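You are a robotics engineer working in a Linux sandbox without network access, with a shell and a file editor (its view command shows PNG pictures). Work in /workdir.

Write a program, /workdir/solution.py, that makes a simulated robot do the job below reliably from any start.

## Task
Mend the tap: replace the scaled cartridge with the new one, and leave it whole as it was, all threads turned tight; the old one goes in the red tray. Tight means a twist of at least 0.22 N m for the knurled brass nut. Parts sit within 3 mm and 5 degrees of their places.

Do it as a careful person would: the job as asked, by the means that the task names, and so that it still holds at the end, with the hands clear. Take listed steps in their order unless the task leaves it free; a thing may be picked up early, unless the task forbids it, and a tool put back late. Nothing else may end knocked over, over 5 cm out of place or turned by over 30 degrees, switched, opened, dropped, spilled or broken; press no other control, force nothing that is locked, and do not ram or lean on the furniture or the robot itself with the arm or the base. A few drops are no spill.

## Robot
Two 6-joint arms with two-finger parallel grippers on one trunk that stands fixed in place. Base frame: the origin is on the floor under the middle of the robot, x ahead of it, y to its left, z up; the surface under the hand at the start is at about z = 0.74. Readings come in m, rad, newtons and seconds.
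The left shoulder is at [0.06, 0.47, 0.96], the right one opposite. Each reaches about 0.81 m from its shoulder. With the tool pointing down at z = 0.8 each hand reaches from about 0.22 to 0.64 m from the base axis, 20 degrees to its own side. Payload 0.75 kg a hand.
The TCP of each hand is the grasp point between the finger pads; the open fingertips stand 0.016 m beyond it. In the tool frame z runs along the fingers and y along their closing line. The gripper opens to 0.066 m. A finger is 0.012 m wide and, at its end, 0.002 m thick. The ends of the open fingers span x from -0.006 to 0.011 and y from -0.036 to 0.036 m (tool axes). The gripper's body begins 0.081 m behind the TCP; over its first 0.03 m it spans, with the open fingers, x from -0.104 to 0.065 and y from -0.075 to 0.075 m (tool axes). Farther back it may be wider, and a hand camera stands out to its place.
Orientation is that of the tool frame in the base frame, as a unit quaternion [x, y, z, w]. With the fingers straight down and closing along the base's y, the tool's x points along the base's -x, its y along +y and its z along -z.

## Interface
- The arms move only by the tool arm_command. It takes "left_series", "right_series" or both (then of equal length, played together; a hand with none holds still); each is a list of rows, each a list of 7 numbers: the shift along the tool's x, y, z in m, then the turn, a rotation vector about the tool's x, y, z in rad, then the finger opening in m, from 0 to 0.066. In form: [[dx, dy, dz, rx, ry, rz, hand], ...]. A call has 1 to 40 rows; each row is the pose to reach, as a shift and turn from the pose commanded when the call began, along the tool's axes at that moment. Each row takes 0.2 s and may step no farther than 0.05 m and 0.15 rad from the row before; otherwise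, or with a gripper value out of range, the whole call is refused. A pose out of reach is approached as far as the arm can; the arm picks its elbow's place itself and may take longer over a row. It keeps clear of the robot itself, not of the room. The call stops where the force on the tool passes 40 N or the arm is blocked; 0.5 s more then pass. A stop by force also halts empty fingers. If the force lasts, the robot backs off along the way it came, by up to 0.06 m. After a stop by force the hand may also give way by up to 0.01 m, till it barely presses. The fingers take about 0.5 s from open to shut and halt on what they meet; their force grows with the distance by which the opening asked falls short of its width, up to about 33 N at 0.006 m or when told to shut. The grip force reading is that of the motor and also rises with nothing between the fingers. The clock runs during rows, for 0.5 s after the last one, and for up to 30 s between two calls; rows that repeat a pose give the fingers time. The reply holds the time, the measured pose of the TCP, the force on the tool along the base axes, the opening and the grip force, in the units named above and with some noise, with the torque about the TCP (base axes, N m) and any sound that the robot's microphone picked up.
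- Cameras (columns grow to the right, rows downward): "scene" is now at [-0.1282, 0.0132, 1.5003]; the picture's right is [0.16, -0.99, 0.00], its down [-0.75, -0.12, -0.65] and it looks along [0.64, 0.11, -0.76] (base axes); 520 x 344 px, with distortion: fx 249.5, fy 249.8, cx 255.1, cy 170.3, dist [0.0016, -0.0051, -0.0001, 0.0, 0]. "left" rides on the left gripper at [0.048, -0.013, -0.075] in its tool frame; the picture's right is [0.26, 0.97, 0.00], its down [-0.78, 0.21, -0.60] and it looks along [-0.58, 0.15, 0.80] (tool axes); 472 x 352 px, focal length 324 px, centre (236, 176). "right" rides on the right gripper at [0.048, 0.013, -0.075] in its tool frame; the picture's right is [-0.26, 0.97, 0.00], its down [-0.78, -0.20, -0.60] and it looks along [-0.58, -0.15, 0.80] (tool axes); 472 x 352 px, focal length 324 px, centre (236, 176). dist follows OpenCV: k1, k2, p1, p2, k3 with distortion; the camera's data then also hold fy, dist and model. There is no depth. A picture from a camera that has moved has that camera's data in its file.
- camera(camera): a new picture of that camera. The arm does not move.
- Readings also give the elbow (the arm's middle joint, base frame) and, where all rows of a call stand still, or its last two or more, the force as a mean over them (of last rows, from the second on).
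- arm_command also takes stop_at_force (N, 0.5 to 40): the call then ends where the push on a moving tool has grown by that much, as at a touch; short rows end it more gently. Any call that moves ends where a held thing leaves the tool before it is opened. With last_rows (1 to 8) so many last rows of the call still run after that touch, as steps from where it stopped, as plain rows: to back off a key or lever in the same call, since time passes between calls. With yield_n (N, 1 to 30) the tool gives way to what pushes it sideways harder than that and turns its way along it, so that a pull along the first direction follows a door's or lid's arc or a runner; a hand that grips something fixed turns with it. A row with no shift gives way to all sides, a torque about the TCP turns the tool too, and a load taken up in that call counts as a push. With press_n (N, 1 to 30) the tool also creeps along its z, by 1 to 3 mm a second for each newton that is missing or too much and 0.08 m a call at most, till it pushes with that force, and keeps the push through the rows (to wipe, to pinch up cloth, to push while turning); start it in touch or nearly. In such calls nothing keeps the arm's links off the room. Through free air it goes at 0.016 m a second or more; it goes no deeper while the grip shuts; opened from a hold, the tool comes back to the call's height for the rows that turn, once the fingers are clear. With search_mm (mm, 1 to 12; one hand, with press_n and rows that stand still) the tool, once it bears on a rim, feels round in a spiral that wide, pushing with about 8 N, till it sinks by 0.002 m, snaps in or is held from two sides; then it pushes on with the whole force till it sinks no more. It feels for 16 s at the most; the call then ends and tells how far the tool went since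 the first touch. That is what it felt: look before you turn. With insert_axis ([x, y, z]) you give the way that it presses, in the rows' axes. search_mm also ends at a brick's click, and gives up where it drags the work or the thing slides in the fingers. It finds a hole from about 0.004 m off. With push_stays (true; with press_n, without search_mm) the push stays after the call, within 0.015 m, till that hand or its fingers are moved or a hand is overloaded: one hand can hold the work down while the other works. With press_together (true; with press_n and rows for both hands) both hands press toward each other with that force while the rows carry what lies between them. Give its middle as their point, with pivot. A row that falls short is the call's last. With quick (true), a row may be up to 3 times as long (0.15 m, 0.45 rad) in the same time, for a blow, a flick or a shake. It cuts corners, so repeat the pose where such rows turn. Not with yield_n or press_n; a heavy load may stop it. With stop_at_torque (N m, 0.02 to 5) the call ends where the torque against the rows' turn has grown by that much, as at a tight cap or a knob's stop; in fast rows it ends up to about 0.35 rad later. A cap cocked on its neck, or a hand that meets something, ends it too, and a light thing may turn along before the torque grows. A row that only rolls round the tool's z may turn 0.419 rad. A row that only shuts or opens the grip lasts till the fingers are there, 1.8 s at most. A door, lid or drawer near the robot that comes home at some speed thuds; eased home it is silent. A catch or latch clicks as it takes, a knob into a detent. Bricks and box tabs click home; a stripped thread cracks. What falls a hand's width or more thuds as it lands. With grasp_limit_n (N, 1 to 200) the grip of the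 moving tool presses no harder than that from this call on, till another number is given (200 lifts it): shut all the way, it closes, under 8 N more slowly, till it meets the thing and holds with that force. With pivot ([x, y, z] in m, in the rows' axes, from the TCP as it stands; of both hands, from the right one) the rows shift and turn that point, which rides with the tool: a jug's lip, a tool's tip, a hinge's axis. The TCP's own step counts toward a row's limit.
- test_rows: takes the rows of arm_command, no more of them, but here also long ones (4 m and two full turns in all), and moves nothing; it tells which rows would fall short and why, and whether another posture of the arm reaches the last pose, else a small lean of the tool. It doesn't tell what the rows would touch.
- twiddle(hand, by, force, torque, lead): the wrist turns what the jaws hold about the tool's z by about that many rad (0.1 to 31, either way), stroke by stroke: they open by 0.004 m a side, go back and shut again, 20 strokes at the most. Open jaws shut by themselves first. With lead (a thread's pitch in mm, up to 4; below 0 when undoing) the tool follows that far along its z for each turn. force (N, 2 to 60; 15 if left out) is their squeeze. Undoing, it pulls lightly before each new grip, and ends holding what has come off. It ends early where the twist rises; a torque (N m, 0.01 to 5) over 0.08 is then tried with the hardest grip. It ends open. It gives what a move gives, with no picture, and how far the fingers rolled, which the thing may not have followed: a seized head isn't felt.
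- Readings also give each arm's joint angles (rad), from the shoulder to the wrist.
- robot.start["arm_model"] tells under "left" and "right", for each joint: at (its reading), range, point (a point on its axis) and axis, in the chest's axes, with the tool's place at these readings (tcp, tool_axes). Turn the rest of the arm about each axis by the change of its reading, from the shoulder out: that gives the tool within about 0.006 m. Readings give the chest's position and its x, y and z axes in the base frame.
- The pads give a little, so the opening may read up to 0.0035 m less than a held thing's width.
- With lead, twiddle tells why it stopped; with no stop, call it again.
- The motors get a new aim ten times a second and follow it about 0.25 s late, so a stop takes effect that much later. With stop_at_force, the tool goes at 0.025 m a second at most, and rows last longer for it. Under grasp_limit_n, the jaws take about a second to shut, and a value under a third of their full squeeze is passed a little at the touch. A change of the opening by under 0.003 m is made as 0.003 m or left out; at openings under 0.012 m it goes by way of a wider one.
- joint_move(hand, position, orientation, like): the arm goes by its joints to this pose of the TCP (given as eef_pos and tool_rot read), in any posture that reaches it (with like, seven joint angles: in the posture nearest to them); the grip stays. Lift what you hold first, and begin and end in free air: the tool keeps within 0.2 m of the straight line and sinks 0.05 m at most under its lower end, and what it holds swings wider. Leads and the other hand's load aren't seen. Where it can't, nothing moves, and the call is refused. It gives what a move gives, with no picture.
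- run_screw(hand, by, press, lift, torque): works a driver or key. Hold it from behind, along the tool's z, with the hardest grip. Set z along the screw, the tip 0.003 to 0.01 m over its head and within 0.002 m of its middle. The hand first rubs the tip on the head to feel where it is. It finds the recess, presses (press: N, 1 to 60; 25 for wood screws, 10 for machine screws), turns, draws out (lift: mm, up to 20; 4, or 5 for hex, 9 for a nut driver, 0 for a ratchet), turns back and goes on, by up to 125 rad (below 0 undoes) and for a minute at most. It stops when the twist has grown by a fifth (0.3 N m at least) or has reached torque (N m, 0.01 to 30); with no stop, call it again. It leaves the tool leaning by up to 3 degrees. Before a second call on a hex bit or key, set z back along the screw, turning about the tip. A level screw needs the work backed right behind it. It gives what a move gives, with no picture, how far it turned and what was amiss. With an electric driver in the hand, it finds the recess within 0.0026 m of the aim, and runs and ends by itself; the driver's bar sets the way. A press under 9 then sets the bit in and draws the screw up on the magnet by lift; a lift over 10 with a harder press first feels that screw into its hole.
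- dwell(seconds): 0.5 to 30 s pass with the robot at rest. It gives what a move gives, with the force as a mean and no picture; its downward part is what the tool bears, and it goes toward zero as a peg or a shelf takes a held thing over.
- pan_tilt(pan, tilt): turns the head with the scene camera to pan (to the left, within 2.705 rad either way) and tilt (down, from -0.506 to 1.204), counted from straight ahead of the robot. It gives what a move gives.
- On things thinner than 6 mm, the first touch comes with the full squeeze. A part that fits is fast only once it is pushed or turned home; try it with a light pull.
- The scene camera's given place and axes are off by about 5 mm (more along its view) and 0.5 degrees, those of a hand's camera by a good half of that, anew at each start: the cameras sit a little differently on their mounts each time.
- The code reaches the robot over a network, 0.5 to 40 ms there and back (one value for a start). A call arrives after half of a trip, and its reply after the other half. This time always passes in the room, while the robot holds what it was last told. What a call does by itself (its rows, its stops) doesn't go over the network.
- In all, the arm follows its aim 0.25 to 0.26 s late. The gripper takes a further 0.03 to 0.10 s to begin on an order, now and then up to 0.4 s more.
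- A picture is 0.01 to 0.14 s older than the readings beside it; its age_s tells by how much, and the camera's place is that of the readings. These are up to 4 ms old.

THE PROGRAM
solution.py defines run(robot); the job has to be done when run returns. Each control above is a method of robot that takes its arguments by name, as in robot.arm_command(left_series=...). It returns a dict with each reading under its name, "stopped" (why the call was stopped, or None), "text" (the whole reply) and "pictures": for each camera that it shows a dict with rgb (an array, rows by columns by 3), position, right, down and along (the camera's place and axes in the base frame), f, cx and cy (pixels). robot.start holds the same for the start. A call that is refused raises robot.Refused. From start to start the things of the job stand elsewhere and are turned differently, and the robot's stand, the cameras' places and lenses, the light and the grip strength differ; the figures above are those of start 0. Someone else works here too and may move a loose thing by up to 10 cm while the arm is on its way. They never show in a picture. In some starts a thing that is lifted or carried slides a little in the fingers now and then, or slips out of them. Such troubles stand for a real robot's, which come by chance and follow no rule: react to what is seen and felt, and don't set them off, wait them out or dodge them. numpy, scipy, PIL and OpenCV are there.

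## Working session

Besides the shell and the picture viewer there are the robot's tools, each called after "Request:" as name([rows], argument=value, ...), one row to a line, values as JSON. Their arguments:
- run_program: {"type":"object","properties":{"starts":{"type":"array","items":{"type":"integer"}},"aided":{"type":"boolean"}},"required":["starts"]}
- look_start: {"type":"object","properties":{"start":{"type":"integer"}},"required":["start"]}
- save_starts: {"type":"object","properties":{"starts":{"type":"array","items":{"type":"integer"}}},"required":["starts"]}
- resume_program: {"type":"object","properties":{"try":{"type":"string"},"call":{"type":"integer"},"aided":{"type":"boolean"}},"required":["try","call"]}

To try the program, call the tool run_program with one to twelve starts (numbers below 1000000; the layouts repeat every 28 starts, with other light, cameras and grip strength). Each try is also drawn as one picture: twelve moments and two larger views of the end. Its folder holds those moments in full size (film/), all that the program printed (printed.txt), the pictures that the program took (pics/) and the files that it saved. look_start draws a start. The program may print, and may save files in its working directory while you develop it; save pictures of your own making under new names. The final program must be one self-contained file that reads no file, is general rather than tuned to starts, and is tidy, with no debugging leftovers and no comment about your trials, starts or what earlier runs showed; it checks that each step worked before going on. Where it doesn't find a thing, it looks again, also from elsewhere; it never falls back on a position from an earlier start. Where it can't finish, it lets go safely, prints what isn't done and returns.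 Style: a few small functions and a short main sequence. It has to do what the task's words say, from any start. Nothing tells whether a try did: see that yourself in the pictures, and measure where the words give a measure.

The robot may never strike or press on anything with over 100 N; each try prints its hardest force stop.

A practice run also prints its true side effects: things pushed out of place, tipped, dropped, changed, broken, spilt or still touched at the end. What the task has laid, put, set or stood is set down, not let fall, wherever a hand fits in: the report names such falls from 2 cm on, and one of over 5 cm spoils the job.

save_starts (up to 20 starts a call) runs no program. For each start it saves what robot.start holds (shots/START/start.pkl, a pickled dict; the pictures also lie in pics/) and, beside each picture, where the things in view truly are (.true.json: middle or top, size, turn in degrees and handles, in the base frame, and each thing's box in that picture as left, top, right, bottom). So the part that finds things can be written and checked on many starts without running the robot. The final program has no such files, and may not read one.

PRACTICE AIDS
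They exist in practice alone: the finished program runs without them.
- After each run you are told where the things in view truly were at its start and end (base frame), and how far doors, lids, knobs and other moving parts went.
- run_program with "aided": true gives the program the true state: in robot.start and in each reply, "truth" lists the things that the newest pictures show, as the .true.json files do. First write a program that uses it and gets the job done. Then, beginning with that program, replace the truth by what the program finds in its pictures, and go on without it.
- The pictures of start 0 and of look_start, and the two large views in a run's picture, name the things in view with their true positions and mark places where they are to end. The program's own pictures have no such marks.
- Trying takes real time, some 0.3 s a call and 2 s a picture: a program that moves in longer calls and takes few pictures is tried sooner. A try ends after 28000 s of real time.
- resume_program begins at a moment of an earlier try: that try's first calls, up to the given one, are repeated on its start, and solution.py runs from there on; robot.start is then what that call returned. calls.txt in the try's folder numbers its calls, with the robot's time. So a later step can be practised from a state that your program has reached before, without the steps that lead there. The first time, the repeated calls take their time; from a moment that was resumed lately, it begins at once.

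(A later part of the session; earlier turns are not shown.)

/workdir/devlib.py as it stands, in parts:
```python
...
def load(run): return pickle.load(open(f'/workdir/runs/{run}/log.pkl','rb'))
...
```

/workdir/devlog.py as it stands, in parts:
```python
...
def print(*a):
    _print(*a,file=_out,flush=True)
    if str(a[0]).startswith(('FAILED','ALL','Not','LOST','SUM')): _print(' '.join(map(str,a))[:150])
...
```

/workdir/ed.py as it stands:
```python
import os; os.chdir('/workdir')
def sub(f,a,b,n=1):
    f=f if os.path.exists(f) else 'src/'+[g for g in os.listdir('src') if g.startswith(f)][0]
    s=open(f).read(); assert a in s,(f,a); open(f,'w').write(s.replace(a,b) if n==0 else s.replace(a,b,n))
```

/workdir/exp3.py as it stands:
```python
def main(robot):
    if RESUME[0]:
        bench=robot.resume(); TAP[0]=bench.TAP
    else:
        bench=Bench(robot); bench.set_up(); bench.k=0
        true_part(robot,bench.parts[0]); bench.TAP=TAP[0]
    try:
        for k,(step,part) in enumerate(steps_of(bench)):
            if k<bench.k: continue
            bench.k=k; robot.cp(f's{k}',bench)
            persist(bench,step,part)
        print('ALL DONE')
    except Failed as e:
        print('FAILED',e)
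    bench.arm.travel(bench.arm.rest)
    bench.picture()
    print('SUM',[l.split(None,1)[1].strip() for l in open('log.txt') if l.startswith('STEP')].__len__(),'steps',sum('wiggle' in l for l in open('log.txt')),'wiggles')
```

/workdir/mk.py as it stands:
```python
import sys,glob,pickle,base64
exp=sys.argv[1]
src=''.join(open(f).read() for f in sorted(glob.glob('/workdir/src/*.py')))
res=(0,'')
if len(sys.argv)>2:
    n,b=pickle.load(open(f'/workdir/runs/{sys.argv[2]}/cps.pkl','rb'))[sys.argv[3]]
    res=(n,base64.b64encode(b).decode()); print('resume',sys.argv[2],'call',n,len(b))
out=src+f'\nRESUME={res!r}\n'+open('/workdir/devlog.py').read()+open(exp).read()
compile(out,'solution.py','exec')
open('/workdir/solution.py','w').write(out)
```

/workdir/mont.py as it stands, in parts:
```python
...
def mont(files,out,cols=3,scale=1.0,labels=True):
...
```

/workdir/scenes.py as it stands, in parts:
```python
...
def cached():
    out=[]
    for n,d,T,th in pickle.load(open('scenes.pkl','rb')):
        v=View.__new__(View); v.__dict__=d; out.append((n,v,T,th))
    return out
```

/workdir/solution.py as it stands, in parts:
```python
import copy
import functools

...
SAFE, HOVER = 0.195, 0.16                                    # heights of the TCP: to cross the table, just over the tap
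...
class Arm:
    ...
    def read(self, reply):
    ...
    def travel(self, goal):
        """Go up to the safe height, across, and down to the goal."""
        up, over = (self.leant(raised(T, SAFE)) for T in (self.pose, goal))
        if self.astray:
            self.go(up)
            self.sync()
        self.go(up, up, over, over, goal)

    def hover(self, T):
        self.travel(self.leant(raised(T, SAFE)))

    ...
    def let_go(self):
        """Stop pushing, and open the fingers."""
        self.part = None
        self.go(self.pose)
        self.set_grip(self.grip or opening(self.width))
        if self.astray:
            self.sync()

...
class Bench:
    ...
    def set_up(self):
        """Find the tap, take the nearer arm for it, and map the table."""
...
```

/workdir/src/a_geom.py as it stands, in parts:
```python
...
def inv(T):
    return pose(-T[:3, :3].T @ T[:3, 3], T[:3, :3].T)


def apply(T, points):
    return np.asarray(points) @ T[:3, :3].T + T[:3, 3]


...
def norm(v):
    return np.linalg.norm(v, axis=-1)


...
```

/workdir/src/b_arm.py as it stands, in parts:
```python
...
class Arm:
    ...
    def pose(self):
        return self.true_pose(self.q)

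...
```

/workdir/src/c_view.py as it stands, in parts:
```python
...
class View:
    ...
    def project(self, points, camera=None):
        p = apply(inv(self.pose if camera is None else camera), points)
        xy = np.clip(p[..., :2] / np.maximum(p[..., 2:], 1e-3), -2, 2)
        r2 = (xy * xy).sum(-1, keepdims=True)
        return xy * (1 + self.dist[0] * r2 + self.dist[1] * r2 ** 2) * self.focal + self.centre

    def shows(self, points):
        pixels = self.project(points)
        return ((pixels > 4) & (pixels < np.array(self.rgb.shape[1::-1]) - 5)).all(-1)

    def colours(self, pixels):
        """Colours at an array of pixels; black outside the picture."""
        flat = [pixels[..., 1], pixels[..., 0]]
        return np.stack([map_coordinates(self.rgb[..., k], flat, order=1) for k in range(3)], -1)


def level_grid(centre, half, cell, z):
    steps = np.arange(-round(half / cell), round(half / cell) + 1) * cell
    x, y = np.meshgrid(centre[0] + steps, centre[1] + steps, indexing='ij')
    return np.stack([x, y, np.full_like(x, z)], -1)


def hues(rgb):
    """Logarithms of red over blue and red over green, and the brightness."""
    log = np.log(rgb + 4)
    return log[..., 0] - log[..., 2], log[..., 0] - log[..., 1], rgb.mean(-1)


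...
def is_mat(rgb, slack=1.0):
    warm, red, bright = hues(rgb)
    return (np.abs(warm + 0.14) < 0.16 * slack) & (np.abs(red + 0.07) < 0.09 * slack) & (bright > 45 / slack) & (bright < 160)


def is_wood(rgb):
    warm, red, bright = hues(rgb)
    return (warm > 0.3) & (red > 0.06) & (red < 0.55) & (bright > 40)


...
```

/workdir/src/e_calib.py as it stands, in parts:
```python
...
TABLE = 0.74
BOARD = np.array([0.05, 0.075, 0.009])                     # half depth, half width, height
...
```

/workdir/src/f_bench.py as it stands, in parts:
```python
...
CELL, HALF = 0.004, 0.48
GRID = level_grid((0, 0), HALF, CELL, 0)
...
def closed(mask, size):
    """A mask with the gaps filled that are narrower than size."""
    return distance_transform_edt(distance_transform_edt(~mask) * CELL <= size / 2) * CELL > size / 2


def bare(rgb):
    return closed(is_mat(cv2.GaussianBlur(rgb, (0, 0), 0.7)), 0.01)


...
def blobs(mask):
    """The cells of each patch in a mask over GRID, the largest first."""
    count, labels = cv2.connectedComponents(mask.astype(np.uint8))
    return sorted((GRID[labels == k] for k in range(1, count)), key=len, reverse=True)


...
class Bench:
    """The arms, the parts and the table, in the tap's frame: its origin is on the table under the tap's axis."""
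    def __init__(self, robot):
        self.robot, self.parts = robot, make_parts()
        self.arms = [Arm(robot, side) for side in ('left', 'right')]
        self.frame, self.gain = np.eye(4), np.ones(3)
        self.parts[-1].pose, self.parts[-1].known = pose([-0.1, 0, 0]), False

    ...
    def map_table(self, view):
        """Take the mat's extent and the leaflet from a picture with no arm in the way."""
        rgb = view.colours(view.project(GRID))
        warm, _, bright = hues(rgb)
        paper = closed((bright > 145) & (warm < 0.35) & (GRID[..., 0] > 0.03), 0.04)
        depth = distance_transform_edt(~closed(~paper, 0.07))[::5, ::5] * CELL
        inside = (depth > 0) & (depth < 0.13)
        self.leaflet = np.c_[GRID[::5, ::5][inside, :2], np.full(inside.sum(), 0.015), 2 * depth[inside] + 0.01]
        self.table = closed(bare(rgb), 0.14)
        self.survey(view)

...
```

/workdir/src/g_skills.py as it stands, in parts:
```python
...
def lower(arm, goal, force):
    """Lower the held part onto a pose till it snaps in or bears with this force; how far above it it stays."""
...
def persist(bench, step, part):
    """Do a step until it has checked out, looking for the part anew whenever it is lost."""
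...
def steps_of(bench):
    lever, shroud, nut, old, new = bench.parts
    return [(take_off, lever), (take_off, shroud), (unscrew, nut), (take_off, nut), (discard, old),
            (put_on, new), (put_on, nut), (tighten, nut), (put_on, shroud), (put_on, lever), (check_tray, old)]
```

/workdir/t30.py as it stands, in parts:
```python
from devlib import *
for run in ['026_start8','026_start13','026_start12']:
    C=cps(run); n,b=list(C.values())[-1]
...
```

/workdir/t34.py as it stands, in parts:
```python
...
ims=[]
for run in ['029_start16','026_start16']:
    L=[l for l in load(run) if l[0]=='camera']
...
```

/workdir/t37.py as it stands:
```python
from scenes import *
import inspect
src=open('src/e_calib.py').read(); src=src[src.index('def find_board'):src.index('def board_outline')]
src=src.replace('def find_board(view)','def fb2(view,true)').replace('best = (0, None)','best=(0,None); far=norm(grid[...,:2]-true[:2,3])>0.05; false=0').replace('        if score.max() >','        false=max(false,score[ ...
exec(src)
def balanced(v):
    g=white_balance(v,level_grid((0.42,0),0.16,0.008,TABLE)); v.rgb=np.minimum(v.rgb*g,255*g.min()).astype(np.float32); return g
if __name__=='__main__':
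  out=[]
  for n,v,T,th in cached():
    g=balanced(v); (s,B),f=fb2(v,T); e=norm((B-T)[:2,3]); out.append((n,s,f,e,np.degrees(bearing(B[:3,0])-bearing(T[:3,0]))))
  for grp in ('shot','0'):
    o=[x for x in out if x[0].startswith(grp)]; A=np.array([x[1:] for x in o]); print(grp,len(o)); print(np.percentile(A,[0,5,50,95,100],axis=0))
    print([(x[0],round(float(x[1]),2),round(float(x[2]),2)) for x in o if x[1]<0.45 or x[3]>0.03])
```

```bash
cd /workdir && cat > t38.py <<'EOF'
from t37 import *
ims=[]
for n,v,T,th in cached():
    if n in('033_start1000','033_start1007','025_start2','029_start16','033_start1011','026_start13'):
        balanced(v)
        grid=level_grid((0.42,0),0.5,0.004,TABLE+0.005); rgb=v.colours(v.project(grid))
        m=np.stack([is_mat(rgb),is_wood(rgb),is_wood(rgb)],-1)*200.
        im=np.hstack([rgb[::-1,::-1,::-1],m[::-1,::-1]]).astype(np.uint8); im=cv2.resize(im,None,fx=1.5,fy=1.5); cv2.putText(im,n,(2,14),0,0.5,(0,255,0),1); ims.append(im)
mont(ims,'v/a.png',2)
EOF
OMP_NUM_THREADS=1 python3 t38.py
```

```text
(no output)
```

View /workdir/v/a.png

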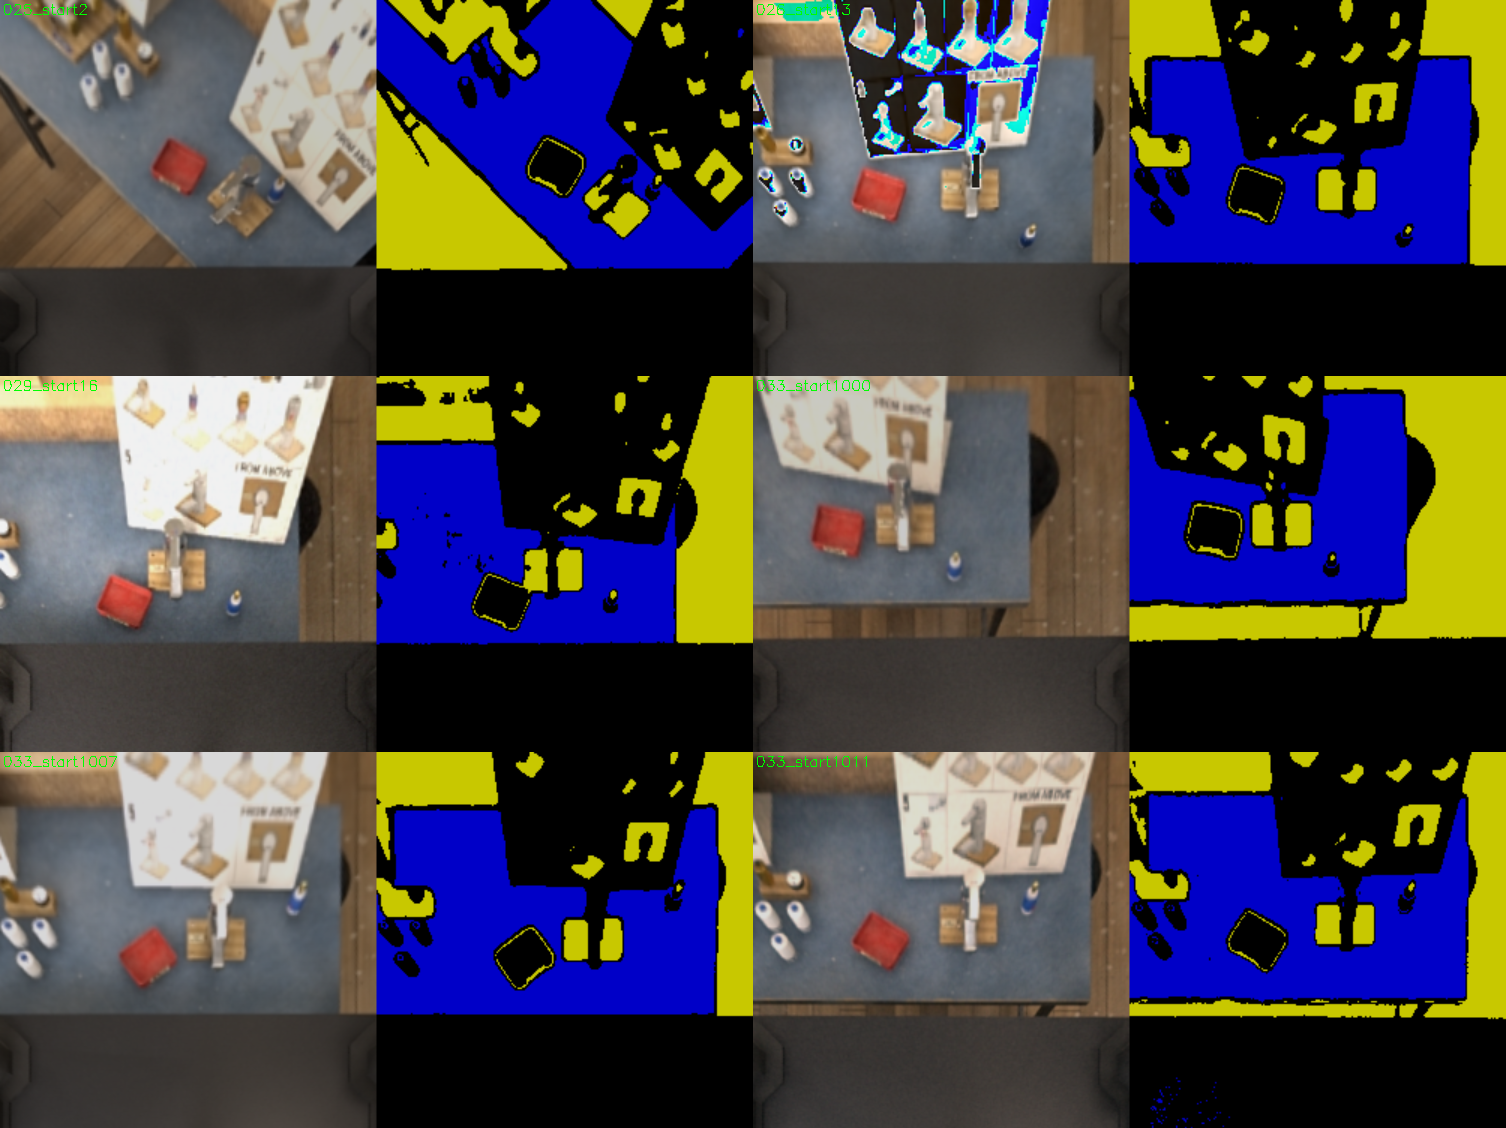

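```bash
cd /workdir && cat > p5.py <<'EOF'
from ed import sub
sub('e_','''        wings = (x < BOARD[0]) & (y < BOARD[1]) & (y > 0.025)
        around = (x < BOARD[0] + 0.015) & (y < BOARD[1] + 0.015) & (y > 0.025) & ~wings
''','''        outside = np.maximum(x - BOARD[0], y - BOARD[1])
        wings, around = (outside < 0) & (y > 0.025), (outside > 0.009) & (outside < 0.025) & (y > 0.025)
''')
sub('e_','mat - 0.5 * wood','mat - wood')
sub('e_','level_grid((0, 0), 0.12, cell, 0)','level_grid((0, 0), 0.13, cell, 0)')
EOF
python3 p5.py; sed -i 's/x\[1\]<0.45/x[1]<0.55/' t37.py; OMP_NUM_THREADS=1 python3 t37.py
```

```text
shot 94
[[ 0.6565  0.2872  0.     -2.5   ]
 [ 0.7185  0.3166  0.002  -2.5   ]
 [ 0.9218  0.3631  0.0082  0.    ]
 [ 0.9748  0.4084  0.0163  2.5   ]
 [ 0.9885  0.4424  0.02    2.5   ]]
[]
0 36
[[ 0.6899  0.3279  0.     -2.5   ]
 [ 0.7133  0.336   0.0025 -2.5   ]
 [ 0.9251  0.372   0.0099  2.5   ]
 [ 0.9784  0.4106  0.0149  2.5   ]
 [ 0.9833  0.4428  0.02    2.5   ]]
[]
```

```bash
cd /workdir && python3 - <<'EOF'
from ed import sub
sub('e_','best[0] > 0.3','best[0] > 0.5')
EOF
cat > t39.py <<'EOF'
from t37 import *
class R(Fake):
    def note(s,*a): pass
st=pickle.load(open('shots/0/start.pkl','rb')); ims=[]; out=[]
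for n,v,T,th in cached():
    if n.startswith('shot') and int(n[4:])<1000: continue
    balanced(v); b=Bench(R(st)); b.arm=b.arms[0]; v.pose=inv(T)@v.pose; b.map_table(v)
    d={t['name']:apply(inv(T),t['centre']) for t in th if 'centre' in t}
    e1=norm((b.tray-d['red tray'])[:2]) if b.tray is not None and 'red tray' in d else np.nan
    e2=norm((b.parts[-1].pose[:3,3]-d['new cartridge'])[:2]) if 'new cartridge' in d else np.nan
    out.append((n,e1,e2,len(b.leaflet)))
    if n.startswith('033') or n=='029_start16':
        im=v.colours(v.project(GRID)).clip(0,255)[...,::-1].copy(); im[(b.room>0.0)]=im[(b.room>0.0)]*0.5+[0,100,0]
        for x,y,r,h in b.leaflet: im[int((x+HALF)/CELL),int((y+HALF)/CELL)]=(0,0,255)
        ims.append(cv2.resize(im[::-1,::-1].astype(np.uint8),None,fx=1.4,fy=1.4))
for grp in('shot','0'):
    o=[x for x in out if x[0].startswith(grp)]; print(np.nanpercentile(np.array([x[1:] for x in o]),[0,50,90,100],axis=0)); print([x for x in o if not(x[1]<0.025 and x[2]<0.03)])
mont(ims[:12],'v/a.png',4)
EOF
OMP_NUM_THREADS=1 python3 t39.py
```

```text
[[  0.0014   0.0014 137.    ]
 [  0.0078   0.0118 283.5   ]
 [  0.0153   0.0203 331.4   ]
 [  0.0212   0.0248 381.    ]]
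[('shot1000', nan, np.float64(0.014235167719419376), 242)]
[[  0.0013   0.0007 272.    ]
 [  0.0073   0.011  339.5   ]
 [  0.0188   0.0203 390.5   ]
 [  0.0209   0.0257 485.    ]]
[('033_start1000', nan, np.float64(0.011275361938672802), 272)]
```

View /workdir/v/a.png

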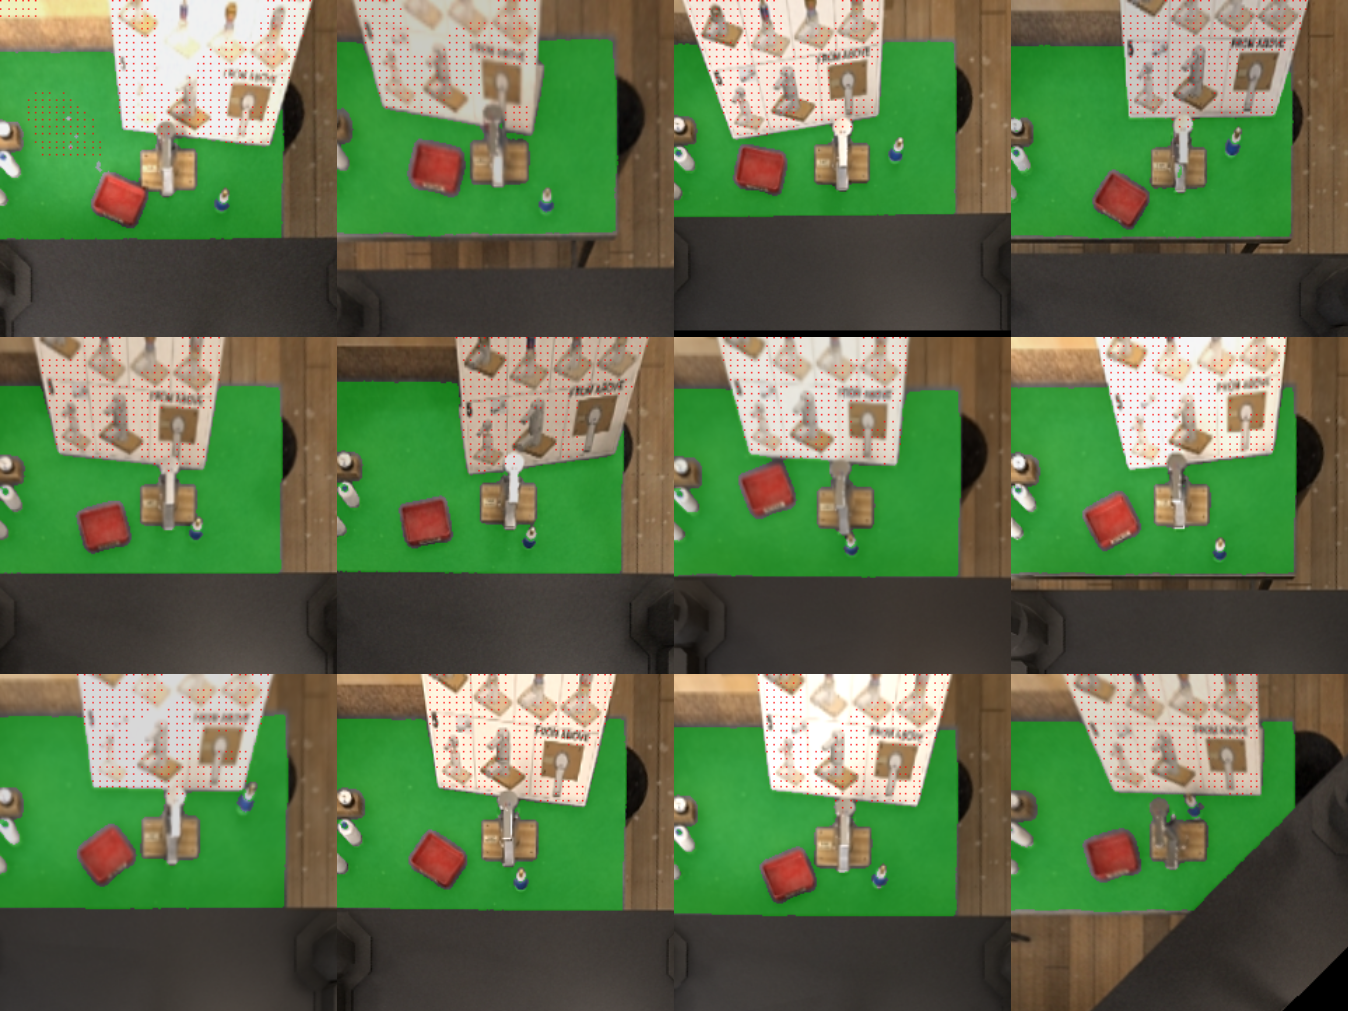

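```bash
cd /workdir && python3 - <<'EOF'
from ed import sub
sub('f_','''        paper = closed((bright > 145) & (warm < 0.35)''','''        mat = bare(rgb)
        paper = closed(~mat & (bright > 105) & (warm < 0.4)''')
sub('f_','''        self.table = closed(bare(rgb), 0.14)
''','''        outline = np.round((blobs(~closed(~mat, 0.03))[0][:, 1::-1] + HALF) / CELL).astype(np.int32)
        self.table = cv2.fillConvexPoly(np.zeros(mat.shape, np.uint8), cv2.convexHull(outline), 1) > 0
''')
EOF
sed -i 's/        for x,y,r,h in b.leaflet/        im[~b.table]*=0.5\n        for x,y,r,h in b.leaflet/' t39.py; OMP_NUM_THREADS=1 python3 t39.py
```

```text
[[  0.0014   0.0014 219.    ]
 [  0.0079   0.0123 321.    ]
 [  0.0155   0.0225 378.3   ]
 [  0.0212   0.2171 436.    ]]
[('shot1002', np.float64(0.008519864333019383), np.float64(0.21708293346092414), 277), ('shot1030', np.float64(0.00795774919854398), np.float64(0.21708293346092414), 272), ('shot1058', np.float64(0.0068182957555192325), np.float64(0.21708293346092414), 219)]
[[  0.0013   0.0007 307.    ]
 [  0.0076   0.011  338.    ]
 [  0.0188   0.0215 372.    ]
 [  0.0209   0.2171 402.    ]]
[('033_start1002', np.float64(0.008590571898362757), np.float64(0.21708293346092414), 322)]
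```

View /workdir/v/a.png

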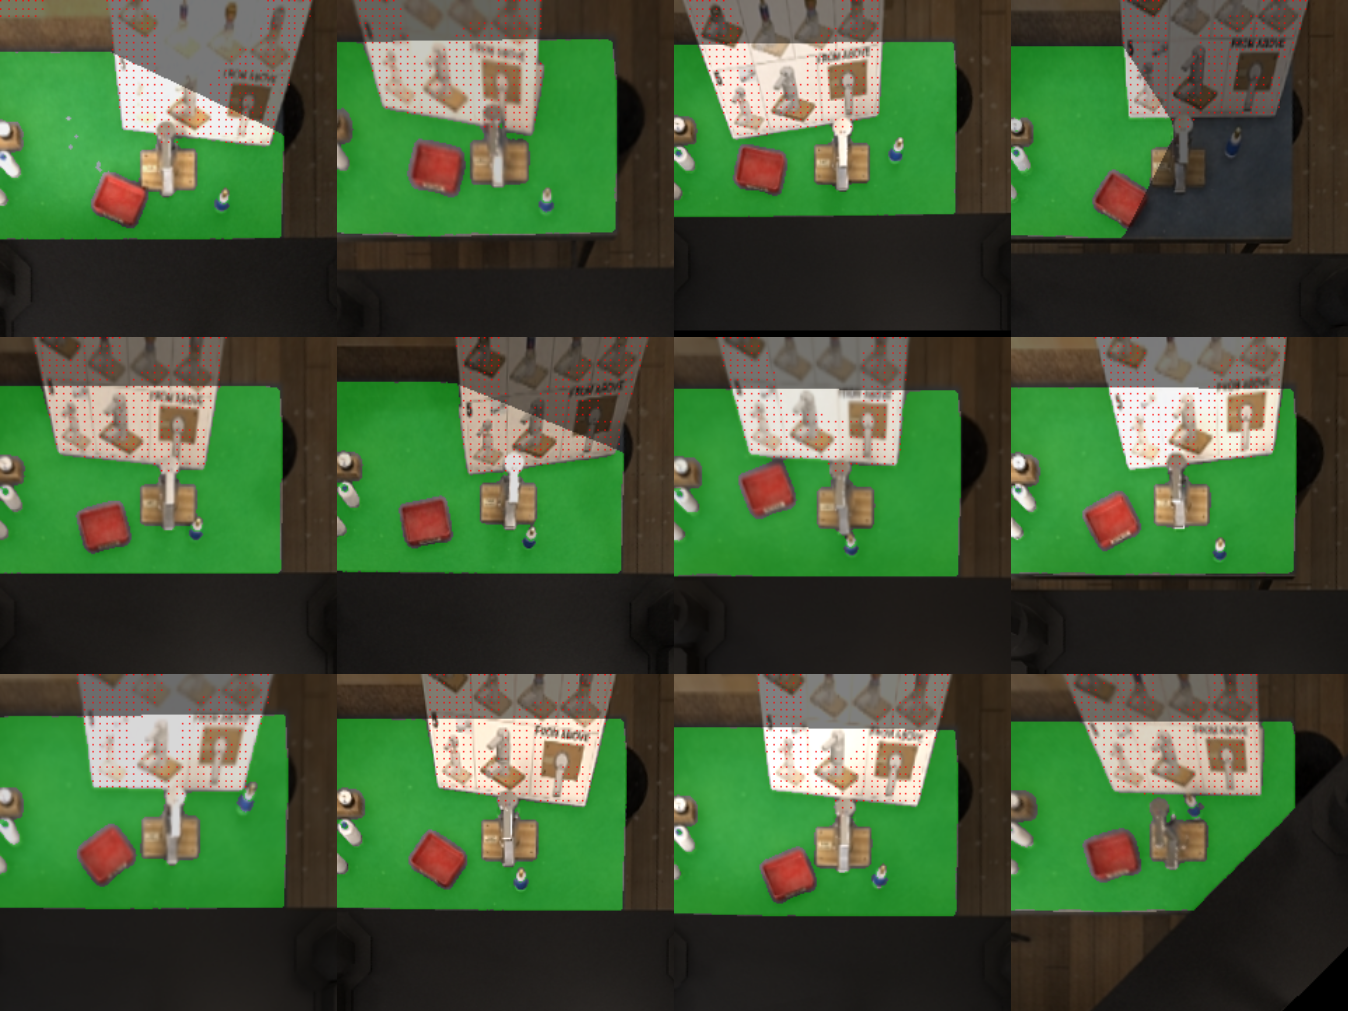

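```bash
cd /workdir && python3 - <<'EOF'
from ed import sub
sub('f_','''        outline = np.round((blobs(~closed(~mat, 0.03))[0][:, 1::-1] + HALF) / CELL).astype(np.int32)
        self.table = cv2.fillConvexPoly(np.zeros(mat.shape, np.uint8), cv2.convexHull(outline), 1) > 0
''','''        outline = cv2.convexHull(cv2.findNonZero(np.uint8(~closed(~mat, 0.06))))
        self.table = cv2.fillConvexPoly(np.zeros(mat.shape, np.uint8), outline, 1) > 0
''')
EOF
cat >> t39.py <<'EOF'
rows=[]
for n,v,T,th in cached():
    balanced(v); P=level_grid((0.08,0),0.08,0.01,0.74).reshape(-1,3); P=P[v.shows(P)]
    if len(P)>20: c=v.colours(v.project(P)); rows.append(np.r_[np.median(hues(c),1),is_mat(c).mean()])
print(np.percentile(rows,[0,5,50,95,100],axis=0))
EOF
sed -i "s/out.append((n,e1,e2,len(b.leaflet)))/out.append((n,e1,e2,len(b.leaflet),apply(T,GRID[b.table])[:,0].min(),GRID[b.table][:,1].min(),GRID[b.table][:,0].min()))/" t39.py; OMP_NUM_THREADS=1 python3 t39.py
```

```text
[[  0.0014   0.0014 219.       0.2     -0.344   -0.212 ]
 [  0.0078   0.0118 321.       0.227   -0.33    -0.192 ]
 [  0.0155   0.0203 378.3      0.2744  -0.32    -0.1828]
 [  0.0212   0.0248 436.       0.328   -0.316   -0.136 ]]
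[]
[[  0.0013   0.0007 307.       0.204   -0.344   -0.208 ]
 [  0.0075   0.011  338.       0.224   -0.336   -0.192 ]
 [  0.0188   0.0203 372.       0.274   -0.324   -0.184 ]
 [  0.0209   0.0257 402.       0.32    -0.312   -0.136 ]]
[]
[[ 0.0995  0.0603 40.5314  0.    ]
 [ 0.1183  0.0642 43.6193  0.    ]
 [ 0.1483  0.0808 56.853   0.    ]
 [ 0.1874  0.1029 61.9946  0.    ]
 [ 0.1993  0.1104 68.9725  0.    ]]
```

```bash
cd /workdir && cat >> src/g_skills.py <<'EOF'


def withdraw(bench):
    """Put back whatever is still held where it came from, and move the hand clear."""
    arm = bench.arm
    with contextlib.suppress(Lost):
        if arm.part and arm.pose[2, 3] > HOVER - 0.01:
            arm.hover(arm.part.pose @ inv(arm.hold))
            lower(arm, arm.part.pose, 10)
    arm.let_go()
    arm.travel(arm.rest)


def run(robot):
    bench = Bench(robot)
    steps = steps_of(bench)
    try:
        bench.set_up()
        while steps:
            persist(bench, *steps[0])
            steps.pop(0)
        print('The tap is mended and the old cartridge is in the tray.')
    except (Failed, robot.Refused) as trouble:
        print(f'Stopped: {trouble}. Not done:', ', '.join(f'{step.__name__}({part.name})' for step, part in steps))
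        withdraw(bench)
EOF
python3 - <<'EOF'
from ed import sub
sub('a_','import copy\n','import contextlib\nimport copy\n')
sub('f_','''        self.frame, self.gain =''','''        self.arm = self.arms[0]
        self.frame, self.gain =''')
sub('exp3.py','''        print('FAILED',e)
''','''        print('FAILED',e); withdraw(bench)
''')
EOF
cat > final.py <<'EOF'
import glob
src=''.join(open(f).read().rstrip('\n')+'\n\n\n' for f in sorted(glob.glob('/workdir/src/*.py')))
out=''.join(l for l in src.splitlines(True) if '# DEV' not in l).rstrip('\n')+'\n'
compile(out,'solution.py','exec'); open('/workdir/solution.py','w').write(out); print(len(out.splitlines()),'lines; longest',max(map(len,out.splitlines())))
EOF
python3 final.py; python3 mk.py exp3.py
```

```text
1447 lines; longest 129
```

Request:
run_program(starts=[16,1011,1000,1002,1007,1008], aided=true)

```text
start 16: the program ran to its end; ended at 696 s after 448 calls; force stops 0; side effects: none; picture: runs/034_start16/film.png
truly, at the start (base frame, m): new cartridge middle [0.311, -0.12, 0.774], turned 119.0 degrees; chrome shroud middle [0.412, 0.03, 0.831], turned -90.0 degrees; tap lever middle [0.378, 0.03, 0.866], turned -90.0 degrees; red tray top [0.322, 0.166, 0.744], turned -114.0 degrees; red tray middle [0.322, 0.166, 0.752], turned -114.0 degrees; leaflet middle [0.606, -0.061, 0.873], turned -97.0 degrees
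truly, at the end (base frame, m): chrome shroud middle [0.412, 0.03, 0.831], turned -89.0 degrees; tap lever middle [0.378, 0.03, 0.866], turned -90.0 degrees; scaled cartridge middle [0.316, 0.163, 0.778], turned -138.0 degrees; red tray top [0.322, 0.166, 0.744], turned -114.0 degrees; valve head middle [0.337, 0.51, 0.767], turned -90.0 degrees; valve head middle [0.417, 0.47, 0.767], turned -90.0 degrees; valve head middle [0.417, 0.55, 0.767], turned -90.0 degrees; air vent middle [0.507, 0.55, 0.783], turned -90.0 degrees; thermometer middle [0.507, 0.48, 0.76], turned -90.0 degrees; drilled block middle [0.507, 0.515, 0.751], turned -90.0 degrees; red tray middle [0.322, 0.166, 0.752], turned -114.0 degrees
truly, parts that move: element tester range dial turns from 0 (shut) to 150 (open) degrees: 0 at the start, 0 to 0 on the way, 0 at the end
LOST t357.4 p[-110.7 -138.4  111.2] tilt[  9.7 -17.5] yaw-60.9 F[ 1.6 -4.6  4.9] M[0.26 0.15 0.  ] w26.9 ff0.0
ALL DONE
SUM 12 steps 0 wiggles

start 1011: the program ran to its end; ended at 700 s after 472 calls; force stops 0; side effects: none; picture: runs/034_start1011/film.png
truly, at the start (base frame, m): new cartridge middle [0.512, -0.23, 0.774], turned -57.0 degrees; chrome shroud middle [0.462, -0.07, 0.831], turned -90.0 degrees; tap lever middle [0.428, -0.07, 0.866], turned -90.0 degrees; red tray top [0.411, 0.161, 0.744], turned -122.0 degrees; red tray middle [0.411, 0.161, 0.752], turned -122.0 degrees; valve head middle [0.467, 0.37, 0.767], turned -90.0 degrees; valve head middle [0.387, 0.41, 0.767], turned -90.0 degrees; thermometer middle [0.557, 0.38, 0.76], turned -90.0 degrees; leaflet middle [0.696, -0.108, 0.873], turned -88.0 degrees; valve head middle [0.467, 0.45, 0.767], turned -90.0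 degrees
truly, at the end (base frame, m): chrome shroud middle [0.462, -0.07, 0.831], turned -90.0 degrees; tap lever middle [0.428, -0.07, 0.866], turned -90.0 degrees; scaled cartridge middle [0.409, 0.161, 0.778], turned -41.0 degrees; red tray top [0.411, 0.161, 0.744], turned -122.0 degrees; valve head middle [0.387, 0.41, 0.767], turned -90.0 degrees; valve head middle [0.467, 0.45, 0.767], turned -90.0 degrees; valve head middle [0.467, 0.37, 0.767], turned -90.0 degrees; air vent middle [0.557, 0.45, 0.783], turned -90.0 degrees; thermometer middle [0.557, 0.38, 0.76], turned -90.0 degrees; drilled block middle [0.557, 0.415, 0.751], turned -90.0 degrees; red tray middle [0.411, 0.161, 0.752], turned -122.0 degrees
LOST t291.9 p[-142.1  -66.6  104.3] tilt[ 0.5 35. ] yaw89.5 F[1.1 1.2 4.5] M[0.08 0.2  0.25] w26.9 ff0.0
ALL DONE
SUM 13 steps 0 wiggles

start 1000: the program ran to its end; ended at 1180 s after 767 calls; force stops 6, the hardest at 40 N; side effects: none; picture: runs/034_start1000/film.png
truly, at the start (base frame, m): new cartridge middle [0.389, -0.047, 0.774], turned -175.0 degrees; chrome shroud middle [0.512, 0.08, 0.831], turned -90.0 degrees; tap lever middle [0.478, 0.08, 0.866], turned -90.0 degrees; red tray top [0.491, 0.253, 0.744], turned -102.0 degrees; red tray middle [0.491, 0.253, 0.752], turned -102.0 degrees; valve head middle [0.517, 0.52, 0.767], turned -90.0 degrees; valve head middle [0.437, 0.56, 0.767], turned -90.0 degrees; thermometer middle [0.607, 0.53, 0.76], turned -90.0 degrees; valve head middle [0.517, 0.6, 0.767], turned -90.0 degrees; leaflet middle [0.729, 0.179, 0.873], turned -101.0 degrees; air vent middle [0.607, 0.6, 0.783], turned -90.0 degrees; drilled block middle [0.607, 0.565, 0.751],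 turned -90.0 degrees
truly, at the end (base frame, m): chrome shroud middle [0.512, 0.08, 0.831], turned -91.0 degrees; tap lever middle [0.478, 0.081, 0.866], turned -92.0 degrees; scaled cartridge middle [0.482, 0.253, 0.778], turned -117.0 degrees; red tray top [0.491, 0.253, 0.744], turned -102.0 degrees; valve head middle [0.437, 0.56, 0.767], turned -90.0 degrees; valve head middle [0.517, 0.52, 0.767], turned -90.0 degrees; valve head middle [0.517, 0.6, 0.767], turned -90.0 degrees; red tray middle [0.491, 0.253, 0.752], turned -102.0 degrees
LOST t442.2 p[  2.2  -3.4 123.2] tilt[ 0.9 -0.9] yaw107.8 F[-2.6  1.9 -0.5] M[0.27 0.17 0.03] w64.4 ff0.1
LOST t622.7 p[-1.2 -0.6 82.6] tilt[-1.1  0.8] yaw170.1 F[-10.8   9.1  -4.7] M[-0.95 -0.12 -0.02] w52.9 ff30.9
ALL DONE
SUM 20 steps 0 wiggles

start 1002: the program ran to its end; ended at 594 s after 292 calls; force stops 0; side effects: monobloc cartridge old was dropped, not set down; picture: runs/034_start1002/film.png
truly, at the start (base frame, m): new cartridge middle [0.515, -0.224, 0.774], turned 50.0 degrees; chrome shroud middle [0.462, -0.07, 0.831], turned -90.0 degrees; tap lever middle [0.428, -0.07, 0.866], turned -90.0 degrees; red tray top [0.364, 0.092, 0.744], turned -121.0 degrees; red tray middle [0.364, 0.092, 0.752], turned -121.0 degrees; valve head middle [0.467, 0.37, 0.767], turned -90.0 degrees; valve head middle [0.387, 0.41, 0.767], turned -90.0 degrees; thermometer middle [0.557, 0.38, 0.76], turned -90.0 degrees; valve head middle [0.467, 0.45, 0.767], turned -90.0 degrees
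truly, at the end (base frame, m): new cartridge middle [0.515, -0.224, 0.774], turned 50.0 degrees; knurled brass nut middle [0.391, -0.322, 0.756], turned 78.0 degrees; chrome shroud middle [0.475, -0.298, 0.761], turned -68.0 degrees; tap lever middle [0.372, -0.209, 0.752], turned 30.0 degrees; red tray top [0.364, 0.092, 0.744], turned -121.0 degrees; valve head middle [0.387, 0.41, 0.767], turned -90.0 degrees; valve head middle [0.467, 0.45, 0.767], turned -90.0 degrees; valve head middle [0.467, 0.37, 0.767], turned -90.0 degrees; air vent middle [0.557, 0.45, 0.783], turned -90.0 degrees; thermometer middle [0.557, 0.38, 0.76], turned -90.0 degrees; drilled block middle [0.557, 0.415, 0.751], turned -90.0 degrees
truly, parts that move: element tester range dial turns from 0 (shut) to 150 (open) degrees: 0 at the start, 0 to 0 on the way, 0 at the end
LOST t298.5 p[-144.9  -37.1  159.3] tilt[ 7.8 11.7] yaw55.5 F[-0.9 -0.9 -0.3] M[ 0.13 -0.19 -0.02] w0.0 ff26.2 stopped in row 11 (right hand): the hel
LOST t362.4 p[ 24.8 -14.1 168.7] tilt[14.1  2.5] yaw9.7 F[1.4 2.4 4.7] M[-0.11  0.27  0.01] w26.7 ff0.1
LOST t516.8 p[  6.2  12.5 176.5] tilt[0.1 0.4] yaw-17.9 F[-0.1  1.4  3.8] M[-0.04 -0.02  0.02] w26.7 ff0.0
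FAILED the old cartridge is out of reach
SUM 9 steps 0 wiggles

start 1007: the program ran to its end; ended at 637 s after 442 calls; force stops 0; side effects: none; picture: runs/034_start1007/film.png
truly, at the start (base frame, m): new cartridge middle [0.499, -0.275, 0.774], turned -143.0 degrees; chrome shroud middle [0.412, -0.07, 0.831], turned -90.0 degrees; tap lever middle [0.378, -0.07, 0.866], turned -90.0 degrees; red tray top [0.359, 0.107, 0.744], turned -53.0 degrees; red tray middle [0.359, 0.107, 0.752], turned -53.0 degrees; leaflet middle [0.649, -0.065, 0.873], turned -91.0 degrees; valve head middle [0.417, 0.37, 0.767], turned -90.0 degrees
truly, at the end (base frame, m): chrome shroud middle [0.412, -0.07, 0.831], turned -90.0 degrees; tap lever middle [0.378, -0.069, 0.866], turned -91.0 degrees; scaled cartridge middle [0.357, 0.113, 0.778], turned -26.0 degrees; red tray top [0.359, 0.108, 0.744], turned -53.0 degrees; valve head middle [0.337, 0.41, 0.767], turned -90.0 degrees; valve head middle [0.417, 0.45, 0.767], turned -90.0 degrees; valve head middle [0.417, 0.37, 0.767], turned -90.0 degrees; air vent middle [0.507, 0.45, 0.783], turned -90.0 degrees; thermometer middle [0.507, 0.38, 0.76], turned -90.0 degrees; drilled block middle [0.507, 0.415, 0.751], turned -90.0 degrees
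ALL DONE
SUM 12 steps 0 wiggles

start 1008: the program ran to its end; ended at 647 s after 414 calls; force stops 0; side effects: none; picture: runs/034_start1008/film.png
truly, at the start (base frame, m): new cartridge middle [0.29, -0.004, 0.774], turned 75.0 degrees; chrome shroud middle [0.412, 0.03, 0.831], turned -90.0 degrees; tap lever middle [0.378, 0.03, 0.866], turned -90.0 degrees; red tray top [0.349, 0.229, 0.744], turned -123.0 degrees; red tray middle [0.349, 0.229, 0.752], turned -123.0 degrees; leaflet middle [0.634, 0.014, 0.873], turned -97.0 degrees; valve head middle [0.417, 0.47, 0.767], turned -90.0 degrees; valve head middle [0.337, 0.51, 0.767], turned -90.0 degrees; thermometer middle [0.507, 0.48, 0.76], turned -90.0 degrees; valve head middle [0.417, 0.55, 0.767], turned -90.0 degrees; air vent middle [0.507, 0.55, 0.783], turned -90.0 degrees
truly, at the end (base frame, m): chrome shroud middle [0.412, 0.03, 0.831], turned -90.0 degrees; tap lever middle [0.378, 0.031, 0.866], turned -91.0 degrees; scaled cartridge middle [0.346, 0.227, 0.778], turned -130.0 degrees; red tray top [0.349, 0.229, 0.744], turned -123.0 degrees; valve head middle [0.337, 0.51, 0.767], turned -90.0 degrees; valve head middle [0.417, 0.47, 0.767], turned -90.0 degrees; valve head middle [0.417, 0.55, 0.767], turned -90.0 degrees; air vent middle [0.507, 0.55, 0.783], turned -90.0 degrees; thermometer middle [0.507, 0.48, 0.76], turned -90.0 degrees; red tray middle [0.349, 0.229, 0.752], turned -123.0 degrees; drilled block middle [0.507, 0.515, 0.751], turned -90.0 degrees
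truly, parts that move: element tester range dial turns from 0 (shut) to 150 (open) degrees: 0 at the start, 0 to 0 on the way, 0 at the end
ALL DONE
SUM 11 steps 0 wiggles
```

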